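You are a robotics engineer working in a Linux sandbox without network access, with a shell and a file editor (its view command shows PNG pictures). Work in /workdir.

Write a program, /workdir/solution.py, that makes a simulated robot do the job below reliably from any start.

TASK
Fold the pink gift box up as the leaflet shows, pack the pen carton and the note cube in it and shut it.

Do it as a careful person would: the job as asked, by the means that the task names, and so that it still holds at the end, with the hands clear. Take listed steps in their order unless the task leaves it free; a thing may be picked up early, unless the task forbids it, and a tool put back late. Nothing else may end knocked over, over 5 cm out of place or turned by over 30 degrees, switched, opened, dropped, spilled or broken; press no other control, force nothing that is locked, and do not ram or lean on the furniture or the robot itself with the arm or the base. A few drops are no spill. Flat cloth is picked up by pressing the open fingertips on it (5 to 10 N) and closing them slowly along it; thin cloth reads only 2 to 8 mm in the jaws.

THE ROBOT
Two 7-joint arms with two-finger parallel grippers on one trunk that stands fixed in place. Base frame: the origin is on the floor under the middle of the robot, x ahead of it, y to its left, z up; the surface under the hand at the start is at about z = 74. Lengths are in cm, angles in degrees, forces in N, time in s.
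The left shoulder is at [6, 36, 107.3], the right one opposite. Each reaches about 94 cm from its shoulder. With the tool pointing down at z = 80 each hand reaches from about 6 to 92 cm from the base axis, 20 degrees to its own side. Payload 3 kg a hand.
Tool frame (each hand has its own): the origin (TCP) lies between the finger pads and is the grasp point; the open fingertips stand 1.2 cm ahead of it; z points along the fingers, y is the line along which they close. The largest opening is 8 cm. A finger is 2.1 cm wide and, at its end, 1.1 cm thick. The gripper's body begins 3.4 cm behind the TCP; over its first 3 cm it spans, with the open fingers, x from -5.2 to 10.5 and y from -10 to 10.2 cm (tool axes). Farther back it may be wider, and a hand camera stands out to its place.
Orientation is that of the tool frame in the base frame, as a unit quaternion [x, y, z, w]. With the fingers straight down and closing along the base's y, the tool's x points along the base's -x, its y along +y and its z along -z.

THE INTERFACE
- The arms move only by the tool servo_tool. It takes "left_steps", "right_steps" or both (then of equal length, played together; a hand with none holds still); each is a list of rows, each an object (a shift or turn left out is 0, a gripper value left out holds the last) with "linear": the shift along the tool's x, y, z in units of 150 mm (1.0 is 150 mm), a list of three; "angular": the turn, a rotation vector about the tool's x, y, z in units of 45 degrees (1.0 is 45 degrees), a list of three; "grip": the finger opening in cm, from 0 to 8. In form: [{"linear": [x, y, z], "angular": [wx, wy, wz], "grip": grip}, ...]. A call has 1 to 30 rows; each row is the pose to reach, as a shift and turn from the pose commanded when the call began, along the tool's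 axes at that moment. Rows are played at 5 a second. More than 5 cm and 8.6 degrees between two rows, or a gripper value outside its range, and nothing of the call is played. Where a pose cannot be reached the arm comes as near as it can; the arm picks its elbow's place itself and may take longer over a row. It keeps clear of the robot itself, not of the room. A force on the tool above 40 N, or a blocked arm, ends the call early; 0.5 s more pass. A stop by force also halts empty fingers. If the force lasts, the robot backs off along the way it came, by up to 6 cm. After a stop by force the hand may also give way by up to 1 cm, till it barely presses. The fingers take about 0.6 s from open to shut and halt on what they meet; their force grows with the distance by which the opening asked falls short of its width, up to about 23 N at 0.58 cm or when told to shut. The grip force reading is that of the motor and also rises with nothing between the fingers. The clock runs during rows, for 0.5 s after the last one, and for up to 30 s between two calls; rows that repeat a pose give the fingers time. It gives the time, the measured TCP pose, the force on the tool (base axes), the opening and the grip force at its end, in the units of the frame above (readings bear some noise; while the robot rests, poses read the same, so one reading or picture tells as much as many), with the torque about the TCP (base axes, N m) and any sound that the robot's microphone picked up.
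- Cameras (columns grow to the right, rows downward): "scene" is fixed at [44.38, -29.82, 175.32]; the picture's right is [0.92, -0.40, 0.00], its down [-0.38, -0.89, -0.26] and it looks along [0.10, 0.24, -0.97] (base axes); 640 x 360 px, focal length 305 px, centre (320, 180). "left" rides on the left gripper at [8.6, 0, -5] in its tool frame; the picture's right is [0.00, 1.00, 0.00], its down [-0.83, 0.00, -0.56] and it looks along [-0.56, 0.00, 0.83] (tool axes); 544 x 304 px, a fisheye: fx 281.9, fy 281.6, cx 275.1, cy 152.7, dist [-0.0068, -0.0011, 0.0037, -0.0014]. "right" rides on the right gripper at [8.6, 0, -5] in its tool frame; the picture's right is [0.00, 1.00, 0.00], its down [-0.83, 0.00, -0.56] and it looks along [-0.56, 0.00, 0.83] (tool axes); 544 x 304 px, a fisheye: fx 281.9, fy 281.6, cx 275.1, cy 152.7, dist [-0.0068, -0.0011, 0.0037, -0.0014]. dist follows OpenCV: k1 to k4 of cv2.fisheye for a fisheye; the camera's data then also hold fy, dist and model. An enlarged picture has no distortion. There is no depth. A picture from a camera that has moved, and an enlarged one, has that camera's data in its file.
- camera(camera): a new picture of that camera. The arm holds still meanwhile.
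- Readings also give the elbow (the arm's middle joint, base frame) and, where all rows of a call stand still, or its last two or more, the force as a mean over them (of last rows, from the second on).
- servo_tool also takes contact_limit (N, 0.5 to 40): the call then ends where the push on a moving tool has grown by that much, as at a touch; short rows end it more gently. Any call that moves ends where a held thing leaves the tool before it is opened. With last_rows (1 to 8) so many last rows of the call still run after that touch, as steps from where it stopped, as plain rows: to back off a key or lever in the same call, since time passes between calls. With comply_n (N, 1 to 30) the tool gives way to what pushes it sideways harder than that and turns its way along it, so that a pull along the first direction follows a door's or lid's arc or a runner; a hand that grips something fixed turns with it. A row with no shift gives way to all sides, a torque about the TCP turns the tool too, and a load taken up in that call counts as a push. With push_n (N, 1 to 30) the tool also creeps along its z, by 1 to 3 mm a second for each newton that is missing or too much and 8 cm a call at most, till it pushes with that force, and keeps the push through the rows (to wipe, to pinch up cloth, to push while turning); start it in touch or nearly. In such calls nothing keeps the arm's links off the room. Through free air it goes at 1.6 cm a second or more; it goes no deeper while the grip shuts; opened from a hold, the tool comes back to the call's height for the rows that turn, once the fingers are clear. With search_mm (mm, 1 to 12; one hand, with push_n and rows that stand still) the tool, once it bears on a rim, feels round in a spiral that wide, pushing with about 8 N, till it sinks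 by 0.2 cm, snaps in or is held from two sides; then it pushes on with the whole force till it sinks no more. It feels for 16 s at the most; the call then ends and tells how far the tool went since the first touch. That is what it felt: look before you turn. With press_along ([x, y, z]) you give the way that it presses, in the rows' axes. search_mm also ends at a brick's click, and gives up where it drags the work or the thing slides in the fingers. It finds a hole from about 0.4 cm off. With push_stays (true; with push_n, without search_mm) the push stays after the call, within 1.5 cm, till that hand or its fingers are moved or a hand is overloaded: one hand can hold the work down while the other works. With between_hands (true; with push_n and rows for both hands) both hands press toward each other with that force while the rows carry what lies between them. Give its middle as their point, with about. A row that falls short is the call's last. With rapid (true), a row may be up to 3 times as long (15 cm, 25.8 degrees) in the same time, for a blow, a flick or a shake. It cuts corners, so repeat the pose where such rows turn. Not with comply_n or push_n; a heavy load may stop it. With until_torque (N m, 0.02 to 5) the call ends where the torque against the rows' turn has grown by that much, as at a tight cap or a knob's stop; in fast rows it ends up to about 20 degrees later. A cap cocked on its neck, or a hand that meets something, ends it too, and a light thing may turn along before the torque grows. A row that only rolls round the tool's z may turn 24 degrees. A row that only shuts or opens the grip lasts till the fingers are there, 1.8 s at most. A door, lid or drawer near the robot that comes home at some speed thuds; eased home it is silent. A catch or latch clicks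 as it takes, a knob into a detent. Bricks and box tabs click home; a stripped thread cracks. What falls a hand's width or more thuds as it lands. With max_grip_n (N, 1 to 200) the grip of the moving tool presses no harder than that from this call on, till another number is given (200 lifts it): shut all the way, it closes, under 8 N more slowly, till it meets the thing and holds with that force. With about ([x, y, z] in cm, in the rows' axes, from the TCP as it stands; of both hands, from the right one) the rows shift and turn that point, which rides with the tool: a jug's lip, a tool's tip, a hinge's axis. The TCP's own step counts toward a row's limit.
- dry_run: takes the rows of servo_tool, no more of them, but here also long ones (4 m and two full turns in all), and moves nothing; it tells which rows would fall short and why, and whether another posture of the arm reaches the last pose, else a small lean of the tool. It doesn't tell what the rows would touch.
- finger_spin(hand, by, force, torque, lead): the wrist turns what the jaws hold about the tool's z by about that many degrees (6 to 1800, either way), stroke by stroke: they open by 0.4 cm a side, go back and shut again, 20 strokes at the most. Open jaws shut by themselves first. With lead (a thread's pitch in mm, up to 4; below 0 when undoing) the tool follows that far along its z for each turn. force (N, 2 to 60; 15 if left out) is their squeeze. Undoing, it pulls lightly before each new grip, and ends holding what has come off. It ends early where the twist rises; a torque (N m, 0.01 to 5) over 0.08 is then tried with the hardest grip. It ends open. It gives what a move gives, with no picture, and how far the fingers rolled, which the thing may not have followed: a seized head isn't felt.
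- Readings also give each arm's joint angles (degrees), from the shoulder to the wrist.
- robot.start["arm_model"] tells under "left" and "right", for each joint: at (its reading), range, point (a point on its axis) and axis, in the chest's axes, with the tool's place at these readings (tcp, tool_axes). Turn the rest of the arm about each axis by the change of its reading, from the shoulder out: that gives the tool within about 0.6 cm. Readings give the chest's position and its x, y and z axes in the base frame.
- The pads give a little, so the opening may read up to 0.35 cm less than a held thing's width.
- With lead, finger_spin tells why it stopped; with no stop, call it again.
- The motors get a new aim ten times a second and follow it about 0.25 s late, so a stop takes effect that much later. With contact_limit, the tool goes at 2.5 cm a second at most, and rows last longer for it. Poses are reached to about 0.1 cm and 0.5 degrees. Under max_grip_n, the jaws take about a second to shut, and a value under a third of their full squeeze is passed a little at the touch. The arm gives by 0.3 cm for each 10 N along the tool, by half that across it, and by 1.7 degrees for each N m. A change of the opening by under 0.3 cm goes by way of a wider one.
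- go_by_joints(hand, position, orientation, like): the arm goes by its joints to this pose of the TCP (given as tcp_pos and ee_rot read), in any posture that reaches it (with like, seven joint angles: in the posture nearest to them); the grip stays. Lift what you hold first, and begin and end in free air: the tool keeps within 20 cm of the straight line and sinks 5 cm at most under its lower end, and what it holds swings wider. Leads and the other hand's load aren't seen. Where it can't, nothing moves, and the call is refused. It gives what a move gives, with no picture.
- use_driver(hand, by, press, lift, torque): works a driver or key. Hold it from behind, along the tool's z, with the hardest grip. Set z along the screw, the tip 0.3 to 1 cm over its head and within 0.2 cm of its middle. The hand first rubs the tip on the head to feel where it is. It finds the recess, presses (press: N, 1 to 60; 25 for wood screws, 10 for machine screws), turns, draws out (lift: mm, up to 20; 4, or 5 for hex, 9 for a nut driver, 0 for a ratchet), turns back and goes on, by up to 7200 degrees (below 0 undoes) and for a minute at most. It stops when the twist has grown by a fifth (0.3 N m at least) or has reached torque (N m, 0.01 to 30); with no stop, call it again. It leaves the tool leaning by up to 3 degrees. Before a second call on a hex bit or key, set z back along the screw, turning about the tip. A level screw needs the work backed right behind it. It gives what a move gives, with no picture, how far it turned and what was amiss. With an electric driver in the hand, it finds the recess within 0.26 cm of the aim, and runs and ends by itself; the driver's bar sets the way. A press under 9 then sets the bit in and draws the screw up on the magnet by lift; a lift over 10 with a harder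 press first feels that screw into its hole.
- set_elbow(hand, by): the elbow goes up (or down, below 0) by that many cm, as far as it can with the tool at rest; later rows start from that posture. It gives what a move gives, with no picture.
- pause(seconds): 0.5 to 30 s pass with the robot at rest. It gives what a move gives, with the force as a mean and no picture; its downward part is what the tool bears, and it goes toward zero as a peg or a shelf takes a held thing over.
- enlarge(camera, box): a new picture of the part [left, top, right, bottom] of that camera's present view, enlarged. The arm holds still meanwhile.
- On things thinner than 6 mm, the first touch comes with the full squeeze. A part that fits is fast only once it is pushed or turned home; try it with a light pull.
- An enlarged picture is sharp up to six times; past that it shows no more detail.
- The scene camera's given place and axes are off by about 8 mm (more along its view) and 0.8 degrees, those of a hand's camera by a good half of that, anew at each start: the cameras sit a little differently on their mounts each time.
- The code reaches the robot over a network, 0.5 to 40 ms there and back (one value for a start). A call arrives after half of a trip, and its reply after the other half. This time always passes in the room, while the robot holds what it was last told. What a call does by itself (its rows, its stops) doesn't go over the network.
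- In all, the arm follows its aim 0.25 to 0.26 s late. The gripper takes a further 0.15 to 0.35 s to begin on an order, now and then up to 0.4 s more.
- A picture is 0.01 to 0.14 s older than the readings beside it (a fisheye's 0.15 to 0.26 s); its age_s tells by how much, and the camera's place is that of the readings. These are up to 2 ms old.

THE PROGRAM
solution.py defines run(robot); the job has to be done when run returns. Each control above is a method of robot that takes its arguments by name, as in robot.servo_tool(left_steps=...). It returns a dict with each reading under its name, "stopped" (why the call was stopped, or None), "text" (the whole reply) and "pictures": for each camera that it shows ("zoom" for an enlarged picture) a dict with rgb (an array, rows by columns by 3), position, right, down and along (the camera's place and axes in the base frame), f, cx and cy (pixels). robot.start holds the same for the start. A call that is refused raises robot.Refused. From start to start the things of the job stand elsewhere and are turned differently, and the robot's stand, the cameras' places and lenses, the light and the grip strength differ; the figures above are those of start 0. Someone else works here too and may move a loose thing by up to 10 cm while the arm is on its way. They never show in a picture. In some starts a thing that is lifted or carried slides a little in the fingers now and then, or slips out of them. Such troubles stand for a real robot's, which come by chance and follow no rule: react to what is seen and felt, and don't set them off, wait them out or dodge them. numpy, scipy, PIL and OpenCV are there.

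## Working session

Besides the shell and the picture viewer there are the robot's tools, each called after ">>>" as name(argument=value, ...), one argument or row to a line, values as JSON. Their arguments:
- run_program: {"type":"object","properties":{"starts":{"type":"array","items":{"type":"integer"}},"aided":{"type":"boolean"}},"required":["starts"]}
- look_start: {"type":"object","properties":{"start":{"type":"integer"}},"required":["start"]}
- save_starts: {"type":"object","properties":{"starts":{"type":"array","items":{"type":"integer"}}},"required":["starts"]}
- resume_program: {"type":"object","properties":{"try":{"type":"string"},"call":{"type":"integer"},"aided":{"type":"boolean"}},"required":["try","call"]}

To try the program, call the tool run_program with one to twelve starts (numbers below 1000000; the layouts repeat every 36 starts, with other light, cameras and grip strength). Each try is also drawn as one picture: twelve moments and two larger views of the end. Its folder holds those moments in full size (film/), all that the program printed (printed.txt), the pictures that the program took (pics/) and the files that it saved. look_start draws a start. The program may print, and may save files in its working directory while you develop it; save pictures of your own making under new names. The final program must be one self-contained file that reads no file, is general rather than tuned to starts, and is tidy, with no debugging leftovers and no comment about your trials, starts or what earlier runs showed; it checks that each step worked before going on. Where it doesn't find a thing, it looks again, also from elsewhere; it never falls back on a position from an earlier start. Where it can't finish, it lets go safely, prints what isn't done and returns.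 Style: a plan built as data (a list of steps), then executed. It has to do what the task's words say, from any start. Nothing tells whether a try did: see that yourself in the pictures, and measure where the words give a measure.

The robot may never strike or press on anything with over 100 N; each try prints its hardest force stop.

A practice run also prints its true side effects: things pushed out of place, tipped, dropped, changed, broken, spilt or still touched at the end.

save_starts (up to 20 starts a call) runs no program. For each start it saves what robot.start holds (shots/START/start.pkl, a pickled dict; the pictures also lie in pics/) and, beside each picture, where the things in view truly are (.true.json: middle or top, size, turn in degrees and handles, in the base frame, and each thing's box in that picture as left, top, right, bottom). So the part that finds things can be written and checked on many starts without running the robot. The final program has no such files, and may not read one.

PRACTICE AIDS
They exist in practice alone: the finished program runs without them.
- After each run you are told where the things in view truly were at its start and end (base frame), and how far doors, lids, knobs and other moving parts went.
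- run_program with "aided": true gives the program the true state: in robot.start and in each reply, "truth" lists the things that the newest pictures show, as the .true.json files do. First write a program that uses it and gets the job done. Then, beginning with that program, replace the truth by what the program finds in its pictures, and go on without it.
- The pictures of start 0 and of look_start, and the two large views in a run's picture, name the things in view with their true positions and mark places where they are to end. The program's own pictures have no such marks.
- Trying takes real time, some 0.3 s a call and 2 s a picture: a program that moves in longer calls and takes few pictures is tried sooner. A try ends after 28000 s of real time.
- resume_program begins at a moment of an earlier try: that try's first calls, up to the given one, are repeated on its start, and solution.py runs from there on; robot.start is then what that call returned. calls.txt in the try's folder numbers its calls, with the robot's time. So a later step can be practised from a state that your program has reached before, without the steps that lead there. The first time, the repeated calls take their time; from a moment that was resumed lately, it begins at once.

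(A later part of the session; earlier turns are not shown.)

```bash
cd /workdir; cat src/d_job.py
```

```text
# ---------------------------------------------------------------- what is known of the scene

ROOM = Place(0.0, 0.0, SQUARE)
GRASP_DEPTH = 0.95
HAND_OUTLINES = [dense([(-x0, -y, 0), (x1, -y, 0), (x1, y, 0), (-x0, y, 0)], 3)
                 for x0, x1, y in ((2.5, 2.5, 10.3), (5.5, 11, 2), (5, 5, 5))]


class Job:
    def __init__(self, robot):
        self.robot, self.arms = robot, Arms(robot)
        self.mounts = {LEFT: np.zeros(6), RIGHT: np.zeros(6), "scene": np.zeros(6)}
        self.box, self.folds, self.anchor = None, {}, None
        self.items = {}
        self.table = self.furniture = self.front = None
        self.edge_place = self.flat_place = self.work_place = None

    def at(self, u, v, z, turn=None, grip=None, frame=None):
        """A Way given in the box frame."""
        frame = frame or self.box
        return Way(frame.point((u, v, z)), turn and about("z", frame.yaw) * turn, grip)

    def look(self, camera):
        name = NAME.get(camera, camera)
        return View(self.robot.camera(camera=name)["pictures"][name], self.mounts[camera])

    def look_with_both(self):
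        return [self.look(side) for side in SIDES]

    def overview(self, x, y, height, spread, outward):
        """Pictures from both hands, held high on either side of a spot."""
        self.arms.settle({side: [self.at(side * spread - y, x, height, upright(side, 0) if outward else FACING, 8, ROOM)]
                          for side in SIDES})
        return self.look_with_both()

    def locate_blank(self, views):
        place, _, share = fit_box(self.box, {}, {}, views)
        if share < 0.6:
            score, place = search_blank(views + [self.look("scene")])
            place, _, share = fit_box(place, {}, {}, views)
        require(share > 0.5, "the flat box is not in sight")
        self.box = place


def first_gap(line, coordinates):
    """The coordinate at which a line of map cells first leaves the table."""
    return coordinates[np.argmin(np.append(line[:-1], False))]


def survey(job):
    """Find the blank, the two things and the free part of the table, and calibrate the hand cameras."""
    views = [View(job.robot.start["pictures"][NAME.get(camera, camera)], mount) for camera, mount in job.mounts.items()]
    for x, y in ((38, 0), (50, 12), (50, -12)):
        first = job.overview(x, y, 36, 24, outward=False)
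        views += first + [job.look("scene")]
        score, job.box = search_blank(views)
        if score > 0.6:
            break
    require(score > 0.6, "the flat box is not in sight")
    x, y, _ = job.box.point((0, 4, 0))
    second = job.overview(min(x, 62), np.clip(y, -10, 15), 28, 23, outward=True)
    third = job.overview(min(x - 2, 62), np.clip(y, -10, 15), 16, 16, outward=False)
    views += second + third
    job.box = search_blank(second)[1]
    job.box, share = calibrate(job.box, first + second + third, job.mounts)
    require(share > 0.6, "the flat box does not match its pattern")

    blank = footprint(box_faces(job.box, {}, (0, 0, 200))) > 0
    job.table = table_top(views, blank)
    row, column = np.searchsorted(MAP_X, x), np.searchsorted(MAP_Y, y)
    own = table_top(second, blank)
    front = np.median([first_gap(own[row::-1, c], MAP_X[row::-1]) for c in range(column - 50, column + 50)]) + CELL / 2
    rows = np.flatnonzero((MAP_X > front + 8) & (MAP_X < front + 32))
    left = np.median([first_gap(job.table[r, column:], MAP_Y[column:]) for r in rows])
    right = np.percentile([first_gap(job.table[r, column::-1], MAP_Y[column::-1]) for r in rows], 70)
    middle = min(max(0.0, right + 51), left - 36)
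    back = np.percentile([first_gap(job.table[row:, c], MAP_X[row:]) for c in np.flatnonzero(abs(MAP_Y - middle) < 14)], 30)
    job.furniture = ~job.table & (MAP[..., 0] > front + 6) & (MAP[..., 1] < left - 4)
    job.furniture = ndimage.binary_opening(job.furniture, np.ones((5, 5)))
    job.front, job.edge_place = front, Place(np.clip(38.5, front + 8.4, front + 9.6), middle, SQUARE)
    job.flat_place = Place(max(front + 6, min(47.0, back - 36)), middle, SQUARE)
    job.work_place = Place(max(front + 7.5, min(50.0, back - 29)), middle, SQUARE)
    for item in ITEMS:
        job.items[item] = find_item(job, item, views)


# ---------------------------------------------------------------- the pen carton and the note cube

def find_item(job, item, views):
    """Search these pictures for the item; failing that, look again from other places."""
    for x, y in ((None, None), (45, -item.hand * 12), (62, -item.hand * 12), (50, item.hand * 8)):
        if x is not None:
            views = job.overview(x, y, 36, 24, outward=False) + [job.look("scene")]
        score, place = search_item(item, views, job.table)
        if score > 0.5:
            return place
    raise Failed(f"the {item.name} is not in sight")


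def grasp_turn(job, item, place, roll, lean):
    """Of the ways to straddle the item, the one clear of the furniture and nearest to the given roll."""
    furniture = ndimage.binary_dilation(job.furniture, iterations=4)

    def cost(heading):
        own = tilt_and_roll(item.hand, upright(*cos_sin(heading)))[2]
        body = footprint([Place(place.x, place.y, heading).point(outline) for outline in HAND_OUTLINES])
        return abs(own - roll) + 1000 * (not -80 < own < 200) + 3 * (furniture & (body > 0)).sum()

    heading = min(place.yaw + np.arange(0, 360, item.period), key=cost)
    return upright(*cos_sin(heading)) * about("y", -lean)


def needed_lean(job, item, place, roll):
    """How far the hand must lean about its closing line to reach the item."""
    turn = grasp_turn(job, item, place, roll, 0)
    out = np.array([place.x, place.y]) - SHOULDER[item.hand]
    share = -turn.apply([1, 0, 0])[:2] @ out / np.linalg.norm(out)
    lacking = max(0.0, np.linalg.norm(out) - EASY_REACH) / HAND_LENGTH
    return np.sign(share) * np.degrees(np.arcsin(min(0.55, lacking / max(abs(share), 0.3))))


def holding(job, item):
    return abs(job.arms.gap(item.hand) - item.size[1] + 0.1) < 0.45


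def hover_over(job, item, roll, lean):
    """Bring the open hand over the item, following it if it has been moved."""
    arms, side = job.arms, item.hand
    for _ in range(5):
        place = job.items[item]
        tilt = max(lean, needed_lean(job, item, place, roll), key=abs)
        turn = grasp_turn(job, item, place, roll, tilt)
        above = Way(place.point((0, 0, 1)) - 12 * turn.apply([0, 0, 1]), turn, 8)
        arms.stage(side, Way(np.append(above.tip[:2], max(above.tip[2], arms.aim[side].tip[2])), turn, 8), above)
        view = job.look(side)
        score, seen = search_item(item, [view], job.table)
        seen, share = fit_item(item, seen, [view])
        if score < 0.5 or share < 0.4:
            job.items[item] = find_item(job, item, [view, job.look("scene")])
            continue
        job.items[item] = seen
        if seen.distance(place) < 2.5 and abs(wrapped(seen.yaw - place.yaw, item.period)) < 15:
            return about("z", wrapped(seen.yaw - place.yaw, item.period)) * turn, tilt
    raise Failed(f"the {item.name} cannot be made out")


def pick_up(job, item, roll, lean=0.0, off_middle=0.0):
    """Grasp the item, this far from its middle on the camera's side, and lift it a little. Gives the hand's lean."""
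    arms, side = job.arms, item.hand
    for _ in range(4):
        turn, tilt = hover_over(job, item, roll, lean)
        spot = job.items[item].point((0, 0, 0)) + off_middle * turn.apply([1, 0, 0]) * (1, 1, 0)
        arms.move(side, Way(spot + (0, 0, 4.5), turn))
        if arms.move(side, Way(spot + (0, 0, item.size[2] - GRASP_DEPTH)), speed=1.5, contact_limit=8):
            arms.grip(side, 0)
            if holding(job, item) and arms.move(side, Way(spot + (0, 0, 4.5)), speed=2) and holding(job, item):
                return tilt
        arms.grip(side, 8)
        arms.move(side, arms.shifted(side, (0, 0, 10)))
    raise Failed(f"the {item.name} cannot be picked up")


def free_spot(job, item, taken):
    """Where the item can wait, off the taken cells: where it lies, or else the nearest such place."""
    now, work = job.items[item], job.work_place
    room = ndimage.distance_transform_edt(~job.furniture) * CELL
    handy = (room > 7.5) & (item.hand * (work.y - MAP[..., 1]) > 22)
    handy &= np.linalg.norm(MAP - SHOULDER[item.hand], axis=-1) < EASY_REACH
    outline = block_faces(item.size)[0]
    cell = np.searchsorted(MAP_X, now.x), np.searchsorted(MAP_Y, now.y)
    if handy[cell] and room[cell] > 11 and not (taken & (footprint([now.point(outline)]) > 0)).any():
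        return now
    barred = ndimage.binary_dilation(taken, iterations=2) | ~ndimage.binary_erosion(job.table, iterations=2)
    spots = []
    for yaw in (0, 90):
        shape = footprint([Place(0, 0, yaw).point(outline)], (-8, -8), (33, 33))
        free = handy & (cv2.dilate(barred.astype(np.uint8), shape) == 0)
        spots += [(np.hypot(x - now.x, y - now.y) + 0.15 * x + 8 * max(0, 12 - own), Place(x, y, yaw))
                  for (x, y), own in zip(MAP[free], room[free])]
    require(spots, f"there is no room for the {item.name}")
    return min(spots)[1]


def taken_cells(job):
    """The cells that the blank and the low-reaching hands will pass over."""
    route = blank_route(job)
    faces = [face for place in route[:-4:3] + route[-4:] for face in box_faces(place, {}, (0, 0, 200))]
    aside, behind = abs(MAP[..., 1] - job.work_place.y), MAP[..., 0] - job.work_place.x
    lanes = (aside < 35.5) & (behind < 12) | (aside < 25) & (behind < 16)
    return ndimage.binary_dilation(footprint(faces) > 0, iterations=7) | lanes


def set_aside(job, item):
    """Move the item out of the way of the folding, unless it already is."""
    arms, side = job.arms, item.hand
    for _ in range(4):
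        spot = free_spot(job, item, taken_cells(job))
        if spot is job.items[item]:
            return
        lean = pick_up(job, item, 20)
        turn = grasp_turn(job, item, spot, tilt_and_roll(side, arms.aim[side].turn)[2], lean)
        if arms.move(side, Way(spot.point((0, 0, 4)), turn), speed=3) and holding(job, item):
            arms.move(side, Way(spot.point((0, 0, item.size[2] - GRASP_DEPTH + 0.05))), speed=1, contact_limit=6)
        arms.grip(side, 8)
        arms.stage(side, arms.shifted(side, (0, 0, 14)))
        view = job.look(side)
        job.items[item] = fit_item(item, find_item(job, item, [view]), [view])[0]
        if job.items[item].distance(spot) < 1.2:
            return
    raise Failed(f"the {item.name} cannot be set aside")


# ---------------------------------------------------------------- bringing the blank to the table's edge

BLANK_MIDDLE = (0, 5, 0)
FINGER, SKIM = 1.3, 0.13
PUSH_POINTS = [((-17.8, 5.55), (0, -1)), ((18.5, -5.45), (0, 1)), ((8.2, 24.8), (-1, 0)),
               ((-14.87, -8.6), (1, 0)), ((11.3, -11.1), (0, 1)), ((13.25, 18.5), (-1, 0))]
PIVOTS = [(u, v, 0) for u in (-7, -3.5, 0, 3.5, 7) for v in (-3, 0.5, 4, 8.5, 14)]
Turn = namedtuple("Turn", "side pivot finger push places")


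def turned(place, pivot, angle):
    yaw = place.yaw + angle
    return Place(*(place.point(pivot) - Place(0, 0, yaw).point(pivot))[:2], yaw)


def plan_turn(job, box):
    """The best stroke for turning the blank toward square: one hand is the pivot, the other pushes an edge round.

    A fingertip that grazes the table jams when it moves away from its shoulder, so the stroke ends before it would.
    PUSH_POINTS holds points of the outline with the way to push there, for a turn to the left.
    """
    needed = wrapped(SQUARE - box.yaw)
    side = LEFT if needed > 0 else RIGHT
    goal, turns = job.edge_place.point(BLANK_MIDDLE), []
    leeway = max(2.0, abs(box.point(BLANK_MIDDLE)[1] - goal[1]))
    for (point, push), pivot in product(PUSH_POINTS, PIVOTS):
        point, push = (np.array([-side * u, v, 0]) for u, v in (point, push))
        finger, pin, places = point - FINGER * push, box.point(pivot), []
        if -side * np.cross(point - pivot, push)[2] < 14 or pin[0] < job.front + 3:
            continue
        for angle in sweep(0, needed, 2):
            place = turned(box, pivot, angle)
            arm, out = place.point(finger) - pin, place.point(finger)[:2] - SHOULDER[side]
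            away = side * (arm[1] * out[0] - arm[0] * out[1]) / np.linalg.norm(arm) / np.linalg.norm(out)
            if away > -0.15 or np.linalg.norm(out) > EASY_REACH + 4 or -side * arm[1] < 17:
                break
            places.append(place)
            off = place.point(BLANK_MIDDLE) - goal
            cost = 12 * max(0, 1.5 - off[0]) + 8 * max(0, off[0] - 9, abs(off[1]) - leeway) + np.linalg.norm(off) - abs(angle)
            if abs(angle) >= min(10, abs(needed)):
                turns.append((cost - 15 * (angle == needed), Turn(side, pivot, finger, push, places[:])))
    require(turns, "the flat box cannot be turned from where it lies")
    return min(turns, key=lambda entry: entry[0])[1]


def askew(box):
    return abs(wrapped(box.yaw - SQUARE)) > 7


def pull_goal(job, box):
    """Where a pull can take the square blank: to the edge, and toward the middle as far as the fingertips slide."""
    slant = 2 * max(0.0, box.x - job.edge_place.x)
    return job.edge_place._replace(y=box.y + np.clip(job.edge_place.y - box.y, -slant, slant))


def blank_route(job):
    """The places that the blank will pass on its way to the edge and from there to the working place."""
    places = [job.box]
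    while askew(places[-1]):
        places += plan_turn(job, places[-1]).places
    return places + [pull_goal(job, places[-1]), job.flat_place, job.work_place]


def fingertip(side, point, height):
    """Shut fingers whose lowest corner is at this height over a point of the table."""
    turn = reaching(side, point) * about("z", SQUARE) * upright(side, 0)
    return Way(np.array([*point[:2], TABLE + height + corner_drop(turn)]), turn, 0)


def set_fingertips_down(job, points):
    """Lower both hands till they hover at these points, unless a last look shows that the blank has been moved."""
    arms, before = job.arms, job.box
    arms.settle({side: [fingertip(side, points[side], 12)] for side in SIDES})
    for side in SIDES:
        arms.ease(side)
    job.locate_blank(job.look_with_both())
    if not job.box.same_as(before):
        return False
    arms.settle({side: [fingertip(side, points[side], 1.2)] for side in SIDES})
    arms.settle({side: [fingertip(side, points[side], 0.55)] for side in SIDES}, 0.3)
    return True


def skim(job, paths):
    """Lead fingertips through these points, clear of the table but below the card's top, trimming their height often."""
    arms, count = job.arms, len(next(iter(paths.values())))
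    cuts = [0, 1, 2, *range(4, count, 4), count]
    for first, last in zip(cuts, cuts[1:]):
        ways = {side: [fingertip(side, point, SKIM) for point in path[first:last]] for side, path in paths.items()}
        if not arms.together(ways, 0.45, contact_limit=15):
            return
        for side in paths:
            high = arms.pose(side).tip[2] - arms.aim[side].tip[2]
            if high > 0.08 and arms.force(side)[2] > 3:
                return
            arms.aim[side].tip[2] += 0.8 * high


def line(start, end, step=0.8):
    return np.linspace(start, end, max(3, len(sweep(0, np.linalg.norm(np.subtract(end, start)), step))))


def turn_blank(job):
    side, pivot, finger, push, places = plan_turn(job, job.box)
    start, pin = job.box.point(finger - 1.4 * push), job.box.point(pivot)
    if set_fingertips_down(job, {side: start, -side: pin}):
        job.arms.move(-side, fingertip(-side, pin, CARD - 0.2), speed=0.2)
        job.box = places[-1]
        skim(job, {side: [*line(start, places[0].point(finger)), *(place.point(finger) for place in places[1:])]})


def pull_blank(job):
    """Draw the blank forward with a fingertip behind each side flap, which also squares it."""
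    goal = pull_goal(job, job.box)
    x = max(job.box.point((side * 17.5, 8.2, 0))[0] for side in SIDES)
    y = job.box.point((0, x - job.box.x, 0))[1]
    starts = {side: (x, y - side * 17.5) for side in SIDES}
    if set_fingertips_down(job, starts):
        job.box = goal
        paths = [line(starts[side], goal.point((side * 17.5, 6.65, 0))[:2]) for side in SIDES]
        count = max(map(len, paths))
        skim(job, {side: np.linspace(path[0], path[-1], count) for side, path in zip(SIDES, paths)})


def push_blank_back(job):
    """Push on the front wall's edge, from beyond the table, when too much of the blank hangs over."""
    arms, goal = job.arms, job.box._replace(x=job.edge_place.x)
    arms.stage(RIGHT, job.at(14, -10, 13, upright(0.5, 1), 6), job.at(0, -13, 4, upright(0, 1)))
    arms.move(RIGHT, job.at(0, -13, -0.5), job.at(0, -12.45, -0.5, frame=goal), STILL, speed=0.6)
    arms.move(RIGHT, job.at(0, -13, 1, frame=goal), job.at(0, -13, 10, frame=goal), job.at(14, -8, 13, upright(0.5, 1)))
    job.box = goal


def slide_to_edge(job):
    """Turn the blank square and slide it till its front wall hangs over the table's edge."""
    arms = job.arms
    for _ in range(14):
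        if askew(job.box):
            stroke = turn_blank
        elif job.box.x > min(job.edge_place.x + 0.8, job.front + 10):
            stroke = pull_blank
        elif job.box.x < min(job.edge_place.x - 0.6, max(job.front + 6, 37)):
            stroke = push_blank_back
        else:
            return
        with suppress(Blocked):
            stroke(job)
        arms.settle({side: [arms.shifted(side, (0, 0, max(0, TABLE + 12 - arms.aim[side].tip[2]))),
                            fingertip(side, job.box.point(BLANK_MIDDLE) - (0, side * 19, 0), 14)] for side in SIDES})
        job.locate_blank(job.look_with_both())
    raise Failed("the flat box cannot be slid to the table's edge")
```

```bash
cd /workdir; cat src/e_fold.py
```

```text
# ---------------------------------------------------------------- helpers for folding

def stand_by(job, *sides):
    """Bring hands that are clear of the box to their waiting places beside it."""
    job.arms.settle({side: [job.at(side * 27, -5, 24, FACING, 8)] for side in sides})
    for side in sides:
        job.arms.ease(side)


def measure(job, sides, doubts=(), otherwise=()):
    """Update the box's place, and the creases in doubt, from these hands' pictures. Tells whether it had stayed put.

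    otherwise lists crease angles that the box may have in place of the expected ones.
    """
    before, views = job.box, [job.look(side) for side in sides]

    def best_fit(*places):
        fits = [fit_box(place, {**job.folds, **folds}, dict(doubts), views) for place in places for folds in ({}, *otherwise)]
        return max(fits, key=lambda fit: fit[2])

    fit = best_fit(before)
    if fit[2] < 0.55 and not job.anchor:
        fit = best_fit(before, search_box(before, job.folds, views + [job.look("scene")]))
    require(fit[2] > 0.3, "the box is not where and as it should be")
    job.box, job.folds, _ = fit
    return job.box.same_as(before)


def press(job, side, u, v, turn, opening):
    """Pin the card to the table with both fingertips."""
    arms = job.arms
    touching = CARD + corner_drop(turn, opening)
    arms.stage(side, job.at(u, v, 4, turn, opening), job.at(u, v, touching + 1))
    for depth in (0.7, 0.9, 1.1):
        arms.move(side, job.at(u, v, touching - depth), STILL, speed=0.4)
        if arms.force(side)[2] > 12:
            return
    raise Failed("the fingertips found nothing to press on")


class Anchor:
    """A hand that holds the box by its front wall, with the fingertips this far from the middle and from the crease."""

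    def __init__(self, job, side, u, lean, out=2.4):
        self.job, self.side, self.u, self.lean, self.out = job, side, u, lean, out
        self.frame = job.box

    def way(self, angle, tilt=0.0, lift=0.0, out=None, grip=None):
        """The hand on the wall at this angle, with the floor tilted up about its back crease."""
        (c, s), (wall_c, wall_s), out = cos_sin(tilt), cos_sin(tilt + angle), out or self.out
        return self.job.at(self.side * self.u, HALF_DEPTH * (1 - 2 * c) - out * wall_c,
                           CARD / 2 + lift + 2 * HALF_DEPTH * s + out * wall_s,
                           along_wall(self.side, tilt + angle, self.lean), grip, self.frame)

    def take(self, angle):
        """Straddle the wall and grip it, after a last look with the other hand from close by."""
        arms = self.job.arms
        for _ in range(4):
            self.frame = self.job.box
            arms.stage(self.side, self.way(angle, out=7.8, grip=4))
            if not measure(self.job, [-self.side]):
                continue
            self.frame = self.job.box
            arms.move(self.side, self.way(angle), speed=1.5, contact_limit=15)
            arms.grip(self.side, 0)
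            if self.holds():
                self.job.anchor = self
                return
            self.let_go(angle)
        raise Failed("the front wall cannot be gripped")

    def holds(self):
        return 0.12 < self.job.arms.gap(self.side) < 0.5

    def bend(self, start, end, lift=-0.3):
        self.job.arms.move(self.side, *(self.way(angle, lift=lift) for angle in sweep(start, end, 6)), STILL)

    def carry(self, angle, place):
        self.job.arms.move(self.side, self.way(angle, lift=0.1))
        self.job.box = self.frame = place
        self.job.arms.move(self.side, self.way(angle, lift=0.1), STILL, speed=1.2)

    def let_go(self, angle, opening=4):
        self.job.arms.move(self.side, self.way(angle))
        self.job.arms.grip(self.side, opening)
        self.job.arms.move(self.side, self.way(angle, out=8), speed=2)
        self.job.anchor = None


# ---------------------------------------------------------------- front and back wall

def under_front_wall(job, angle, pitch):
    """Fingertips that push the front wall from outside while it stands at this angle."""
    (c, s), (pitch_c, pitch_s) = cos_sin(angle), cos_sin(pitch)
    along, outward = np.array([-c, s]), np.array([-s, -c])
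    edge = (-HALF_DEPTH, CARD / 2) + WALL * along + CARD / 2 * outward
    tip = edge + 1.3 * (np.array([pitch_c, -pitch_s]) if angle < pitch else -along) - 1.05 * np.array([pitch_s, pitch_c])
    return job.at(0, *tip, from_front(pitch))


def break_front_crease(job):
    """Lift the overhanging front wall from below while the floor is pinned.

    Near the robot's body the lifting hand has to be steeper. It meets the edge from straight below, so as not to wedge it.
    """
    arms, side = job.arms, LEFT if job.box.y > 9 else RIGHT
    pitch = np.interp(job.box.x, (35.5, 37.3, 40.5), (62, 57, 45))
    pinning = upright(0, 1) * about("y", -20)
    arms.settle({-side: [job.at(-side * 26, 10, 14, upright(-side, 0), 6)],
                 side: [job.at(side * 9, 3, 14, upright(0, 1), 3), job.at(0, -7, 11), job.at(0, -14, 4, from_front(pitch))]})
    arms.move(-side, job.at(-side * 12, 10, 12, upright(0, 1)), job.at(0, 2, 6, pinning))
    press(job, -side, 0, 0.5, pinning, 6)
    measure(job, [side])
    below = under_front_wall(job, 0, pitch)
    below = below._replace(tip=below.tip - (0, 0, 1))
    arms.stage(side, below._replace(tip=below.tip - 4 * below.turn.apply([0, 0, 1])), below, speed=2)
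    rising = [under_front_wall(job, angle, np.interp(angle, (0, 30, 100), (pitch, 45, 35))) for angle in sweep(0, 100, 5)]
    arms.move(side, *rising[:5], speed=0.3)
    arms.move(side, *rising[5:], STILL, STILL, *rising[:9:-2], job.at(0, -13, 4, from_front(48)), speed=2)
    arms.move(-side, arms.shifted(-side, (0, 0, 1.5)), job.at(-side * 10, 8, 10, upright(0, 1)), job.at(-side * 25, 6, 18, upright(-side, 0), 8))
    arms.settle({-side: [], side: [job.at(0, -13, 9), job.at(side * 3, -6, 14, upright(0, 1)), job.at(side * 10, 3, 16),
                                   job.at(side * 20, 4, 18, upright(side, 0), 8)]})
    job.folds["front"] = 48
    measure(job, SIDES, {"front": 10})
    require(job.folds["front"] > 35, "the front wall has not come up")


def carry_blank_in(job):
    """Take the raised front wall and carry the blank onto the table."""
    angle = max(job.folds["front"], np.interp(job.box.x, (36, 39), (58, 50)))
    anchor = Anchor(job, RIGHT, 7.5, 11)
    job.arms.ease(RIGHT)
    job.arms.move(RIGHT, job.at(12, -10, 14, grip=4))
    anchor.take(angle)
    anchor.bend(angle, 62, lift=0.1)
    anchor.carry(62, job.flat_place)
    job.folds["front"] = 62


def break_back_crease(job):
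    """Pin the back wall and swing the floor up by the front wall, so that the lid no longer lies flat."""
    arms, anchor = job.arms, job.anchor
    pinning = about("y", -16) * upright(0, 1) * about("y", -15)
    arms.move(LEFT, job.at(-14, 8, 11, upright(-1, 1), 0), job.at(-8, 9, 6, pinning))
    press(job, LEFT, -8, 9, pinning, 0)

    def swing(start, end):
        return [anchor.way(62 - 0.18 * tilt, tilt, lift=0.15) for tilt in sweep(start, end, 5)]

    with suppress(OutOfReach):
        arms.move(RIGHT, *swing(0, 60), *[STILL] * 3)
    arms.move(RIGHT, *swing(50, 25))
    arms.move(LEFT, arms.shifted(LEFT, (0, 0, 2)), speed=1)
    arms.move(LEFT, job.at(-10, 8, 16, upright(-1, 1), 8), job.at(-18, 0, 20, upright(-1, 0)))
    arms.stage(RIGHT, *swing(25, 0))
    job.folds["back"] = 21
    measure(job, [LEFT], {"back": 8})
    require(job.folds["back"] > 13, "the back wall has not come up")


def on_front_edge(job, angle, above=0.0):
    c, s = cos_sin(angle)
    return job.at(-7.5, -HALF_DEPTH - WALL * c - 0.45, WALL * s - 0.15 * c + above, upright(-1, 0), 0)


def set_front_wall(job):
    """Press the front wall far over and hold it, so that it springs back to about upright."""
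    arms, anchor = job.arms, job.anchor
    anchor.bend(62, 120, lift=0.15)
    arms.stage(LEFT, on_front_edge(job, 120, 5), on_front_edge(job, 120, 1))
    arms.move(LEFT, on_front_edge(job, 120), STILL, speed=0.4)
    anchor.let_go(120, opening=2.5)
    pinning = along_wall(RIGHT, 90, 12)
    arms.move(RIGHT, job.at(18.5, 0, 10, pinning, 7), speed=2)
    arms.move(LEFT, *(on_front_edge(job, angle) for angle in sweep(120, 143, 4)), STILL)
    press(job, RIGHT, 18.5, 1, pinning, 7)
    arms.wait(14)
    arms.move(LEFT, *(on_front_edge(job, angle) for angle in sweep(143, 84, 6)), on_front_edge(job, 84, 5))
    job.folds["front"] = 82


def behind_flap(job, angle, gap=0.0):
    """Fingertips behind the far edge of the blank while back wall and lid stand at this angle."""
    c, s = cos_sin(angle)
    length = np.interp(angle, (80, 100), (21.85, 20.25))
    way = job.at(-3, HALF_DEPTH + length * c + 1.2 + gap, 20.25 * s + np.interp(angle, (45, 55), (-1.05, 0.15)), FACING, 0)
    return way._replace(turn=reaching(LEFT, way.tip) * way.turn)


def set_back_wall(job):
    """Push lid and back wall far over and hold them, while the other hand still pins the blank."""
    arms = job.arms
    start = behind_flap(job, job.folds["back"] - 3, gap=1.2)
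    arms.move(LEFT, job.at(-10, 10, 18, upright(-1, -1)), start._replace(tip=start.tip + (0, 0, 9)))
    arms.stage(LEFT, start)
    arms.move(LEFT, *(behind_flap(job, angle) for angle in (*sweep(job.folds["back"] - 3, 130, 5), *sweep(133, 148, 3))))
    arms.wait(12)
    arms.move(LEFT, *(behind_flap(job, angle) for angle in sweep(145, 70, 5)), job.at(-3, 17, 25), job.at(-27, 14, 25))
    arms.move(RIGHT, arms.shifted(RIGHT, (0, 0, 3)), job.at(24, -4, 16, upright(1, 0)))
    job.folds["back"] = 76
    stand_by(job, LEFT, RIGHT)
    measure(job, SIDES, {"front": 8, "back": 8, "lid": 5})
    require(job.folds["front"] > 68 and job.folds["back"] > 66, "front and back wall do not stand")
    job.folds["front"] = 82


def hold_box(job, side, u, lean, out):
    """Take the front wall with this hand, stand it upright and bring the box square to its working place."""
    anchor = Anchor(job, side, u, lean, out)
    angle = job.folds["front"]
    job.arms.move(side, job.at(side * 22, -12, 20, upright(side, 0), 4), job.at(side * u, -12, 13))
    anchor.take(angle)
    anchor.bend(angle, 88, lift=0.1)
    anchor.carry(88, job.work_place)
    anchor.bend(88, 88)
    job.folds["front"] = 88
    measure(job, [-side], {"back": 4})


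def release_box(job):
    anchor, side = job.anchor, job.anchor.side
    anchor.let_go(88)
    job.arms.move(side, job.at(side * anchor.u, -13, 14, upright(side, 0)), job.at(side * 22, -12, 20))
    measure_afresh(job)


def measure_afresh(job):
    """With both hands back at their waiting places, see where the box now is."""
    stand_by(job, LEFT, RIGHT)
    measure(job, SIDES, {"back": 3, "lid": 8})


# ---------------------------------------------------------------- the sides

def at_ear(job, side, end, angle, wall, opening):
    """One finger outside an ear that stands at this angle. end is -1 for the front ear, 1 for the back ear."""
    (wall_c, wall_s), (c, s) = cos_sin(wall), cos_sin(angle)
    along, inward = np.array([0, end * wall_c, wall_s]), np.array([0, -end * wall_s, wall_c])
    out = np.array([side, 0, 0])
    u, v, z = (side * 9.49, end * HALF_DEPTH, CARD / 2) + 1.7 * along + (3.7 * c + 0.15 * s) * out + (3.7 * s - 0.15 * c) * inward
    return job.at(u + side * 0.6, v - end * opening / 2, max(1.7, z - 0.7), from_side(side, 35), opening)


def fold_ears(job, side):
    """Turn the front ear and the back ear in, first one by one and then both together."""
    arms, back = job.arms, job.folds["back"]

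    def outside(way, out, up=0.0):
        return way._replace(tip=job.box.point(job.box.local(way.tip) + (side * out, 0, up)))

    start = at_ear(job, side, -1, -25, 88, 3)
    arms.move(side, job.at(side * 27, -7, 18, from_side(side, 60), 3), outside(start, 6, 8))
    arms.stage(side, outside(start, 4))
    arms.move(side, start, *(at_ear(job, side, -1, angle, 88, 3) for angle in sweep(-20, 70, 10)), *[STILL] * 4)
    start = at_ear(job, side, 1, -25, back, 7)
    arms.move(side, job.at(side * 17, -1, 2), job.at(side * 17, 1, 2, grip=7), outside(start, 4), start, speed=3)
    arms.move(side, *(at_ear(job, side, 1, angle, back, np.interp(angle, (0, 50), (7, 2))) for angle in sweep(-20, 80, 10)),
              *[STILL] * 3)
    arms.move(side, job.at(side * 16.5, 1, 2), job.at(side * 16.5, 0.2, 2, grip=8), *[STILL] * 3, speed=3)
    deepest = 8.7 if back < 82 else 9.6
    arms.move(side, *(job.at(side * u, 0.2, 1.8, grip=np.interp(u, (10.3, 13), (5.4, 8))) for u in sweep(14, deepest, 0.7)), STILL)
    arms.wait(4)
    arms.move(side, job.at(side * 16, 0, 2.5, grip=4.4), job.at(side * 25, -3.6, 4, from_side(side, 45), 0), speed=2)
    job.folds.update({("front ear", side): 60, ("back ear", side): 55})


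def press_ears_home(job, side):
    """Bend both ears much further, for a side whose walls can no longer give way to the rising side wall."""
    arms, turn = job.arms, from_front(75) * about("z", 180)
    arms.move(side, job.at(side * 28, -3, 12, from_side(side, 70)), job.at(side * 26, -2, 12, turn))
    for v, z, deepest, leaving in ((-2.6, 2.4, 9.8, (15, 2.6)), (1.9, 3.0, 7.0, (7.4, 7))):
        arms.stage(side, job.at(side * 15, v, z))
        arms.move(side, job.at(side * 11, v, z), speed=2)
        with suppress(OutOfReach):
            arms.move(side, job.at(side * deepest, v, z), speed=0.4, contact_limit=7)
        arms.wait(4)
        arms.move(side, job.at(side * leaving[0], v, leaving[1]), speed=1)
    arms.move(side, job.at(side * 26, -2, 12), job.at(side * 28, -3, 12, from_side(side, 70)),
              job.at(side * 25, -3.6, 4, from_side(side, 45)))
    job.folds.update({("front ear", side): 75, ("back ear", side): 75})


def under_side_wall(job, side, angle):
    """Fingertips that push the end of the side flap from outside while it stands at this angle."""
    (c, s), half = cos_sin(angle), np.sqrt(0.5)
    along = np.array([c, s])
    edge = (HALF_WIDTH, CARD / 2) + 11.6 * along + CARD / 2 * np.array([s, -c])
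    u, z = edge - 1.5 * (np.array([half, half]) if angle < 45 else along) + 1.05 * np.array([half, -half])
    return job.at(side * u, -3.3, max(z, 1.1), from_side(side, 45))


def raise_side(job, side, wall):
    """Tip the box to get a finger under the side flap, set the box down and swing the flap up.

    wall is the angle at which the front wall is held meanwhile.
    """
    arms, anchor = job.arms, job.anchor
    anchor.bend(88, wall, lift=0)
    tipping = [anchor.way(wall - min(4, 85 - wall) * tilt / 20, tilt) for tilt in sweep(0, 20, 5)]
    arms.move(-side, *tipping)
    arms.stage(side, job.at(side * 24.5, -3.5, 4), job.at(side * 24, -3.5, 1.1), speed=2)
    arms.move(side, job.at(side * 21.1, -3.5, 1.1), speed=1)
    arms.move(-side, *tipping[::-1], anchor.way(wall, lift=-0.25), STILL)
    arms.move(side, *(under_side_wall(job, side, angle) for angle in sweep(16, 88, 4)), *[STILL] * 3,
              *(under_side_wall(job, side, angle) for angle in sweep(80, 40, 10)), job.at(side * 24, -3, 9))
    job.folds["outer", side] = 37
    measure(job, [side], {("outer", side): 8}, [{("outer", side): angle} for angle in (0, 18)])
    require(job.folds["outer", side] > 25, "the side wall has not come up")


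def over_side(job, side, pad, z, opening=4.6):
    """Jaws across the side wall, with the inner finger's pad at this distance from the middle."""
    return job.at(side * (pad + opening / 2), -1, z, FACING, opening)


def fold_inner_wall(job, side, wall):
    """Bring the side flap upright with the inner finger and bend its upper half over into the box."""
    arms = job.arms
    rising = [over_side(job, side, HALF_WIDTH + 1.25 + 11.5 * c, 11.5 * s - 1.15) for c, s in map(cos_sin, sweep(25, 85, 5))]
    arms.move(side, job.at(side * 28, -2, 12, from_side(side, 75), 4.6))
    arms.stage(side, job.at(side * 27, -1, 11, FACING))
    arms.move(side, *rising)
    job.anchor.bend(wall, 88)
    arms.move(side, *(over_side(job, side, *spot) for spot in ((10.85, 10.3), (9.3, 10), (7.9, 9.1), (7, 7.8), (6.7, 6.8))),
              speed=0.6)


def steady_lid(job, side):
    """Let go of the front wall and push lid and back wall upright, so that the back ear lies low."""
    arms = job.arms
    job.anchor.let_go(88)
    turn = upright(side, 0) * about("y", -10)
    arms.move(side, job.at(side * 14, -8, 14, turn, 0), job.at(side * 14, -4, 26), job.at(side * 10, 18, 26))
    arms.stage(side, job.at(side * 6.5, 18, 18))
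    arms.move(side, job.at(side * 6.5, 12, 19.5), job.at(side * 6.5, 6.6, 20), STILL, speed=1)


def lock_side(job, side):
    """Push the inner wall down and pinch the double wall low, till its tabs click into the floor."""
    arms = job.arms
    down = [over_side(job, side, *spot) for spot in ((6.4, 5.6), (6.3, 4.8), (6.3, 4), (6.4, 2.6))]
    require(arms.move(side, *down, speed=0.4, contact_limit=15), "the inner wall does not go down")
    arms.move(side, *(over_side(job, side, 10.5 - opening, 2.6, opening) for opening in (4, 3.5, 3, 3, 3)))
    clicks = arms.clicks
    for squeeze in (5, 3, 8, 4):
        arms.move(side, over_side(job, side, 7.4, 1.5, 3), speed=0.4)
        arms.move(side, *[job.at(side * 9.3, -1, 1.5, grip=0)] * 10, max_grip_n=FULL_GRIP)
        arms.move(side, *[Way(grip=0)] * 3, job.at(side * 9.4, -1, 0.95), STILL, speed=0.15, max_grip_n=squeeze)
        arms.move(side, *[Way(grip=3)] * 5, max_grip_n=FULL_GRIP)
        if arms.clicks > clicks:
            break
    require(arms.clicks > clicks, "the tabs do not click home")
    arms.move(side, job.at(side * 9.4, -1, 8), job.at(side * 24, -5, 14), speed=2)
    stand_by(job, side)
    job.folds.update({(name, side): angle for name, angle in
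                      (("front ear", 89), ("back ear", 89), ("outer", 90), ("rim", 80), ("inner", 100))})
    job.folds.update(front=87, back=87, lid=4)
    measure(job, [side], {"back": 3})


def leave_lid(job, side):
    job.arms.move(side, job.at(side * 6.5, 11, 20), job.at(side * 6.5, 11, 26), job.at(side * 27, 4, 26), speed=3)
```

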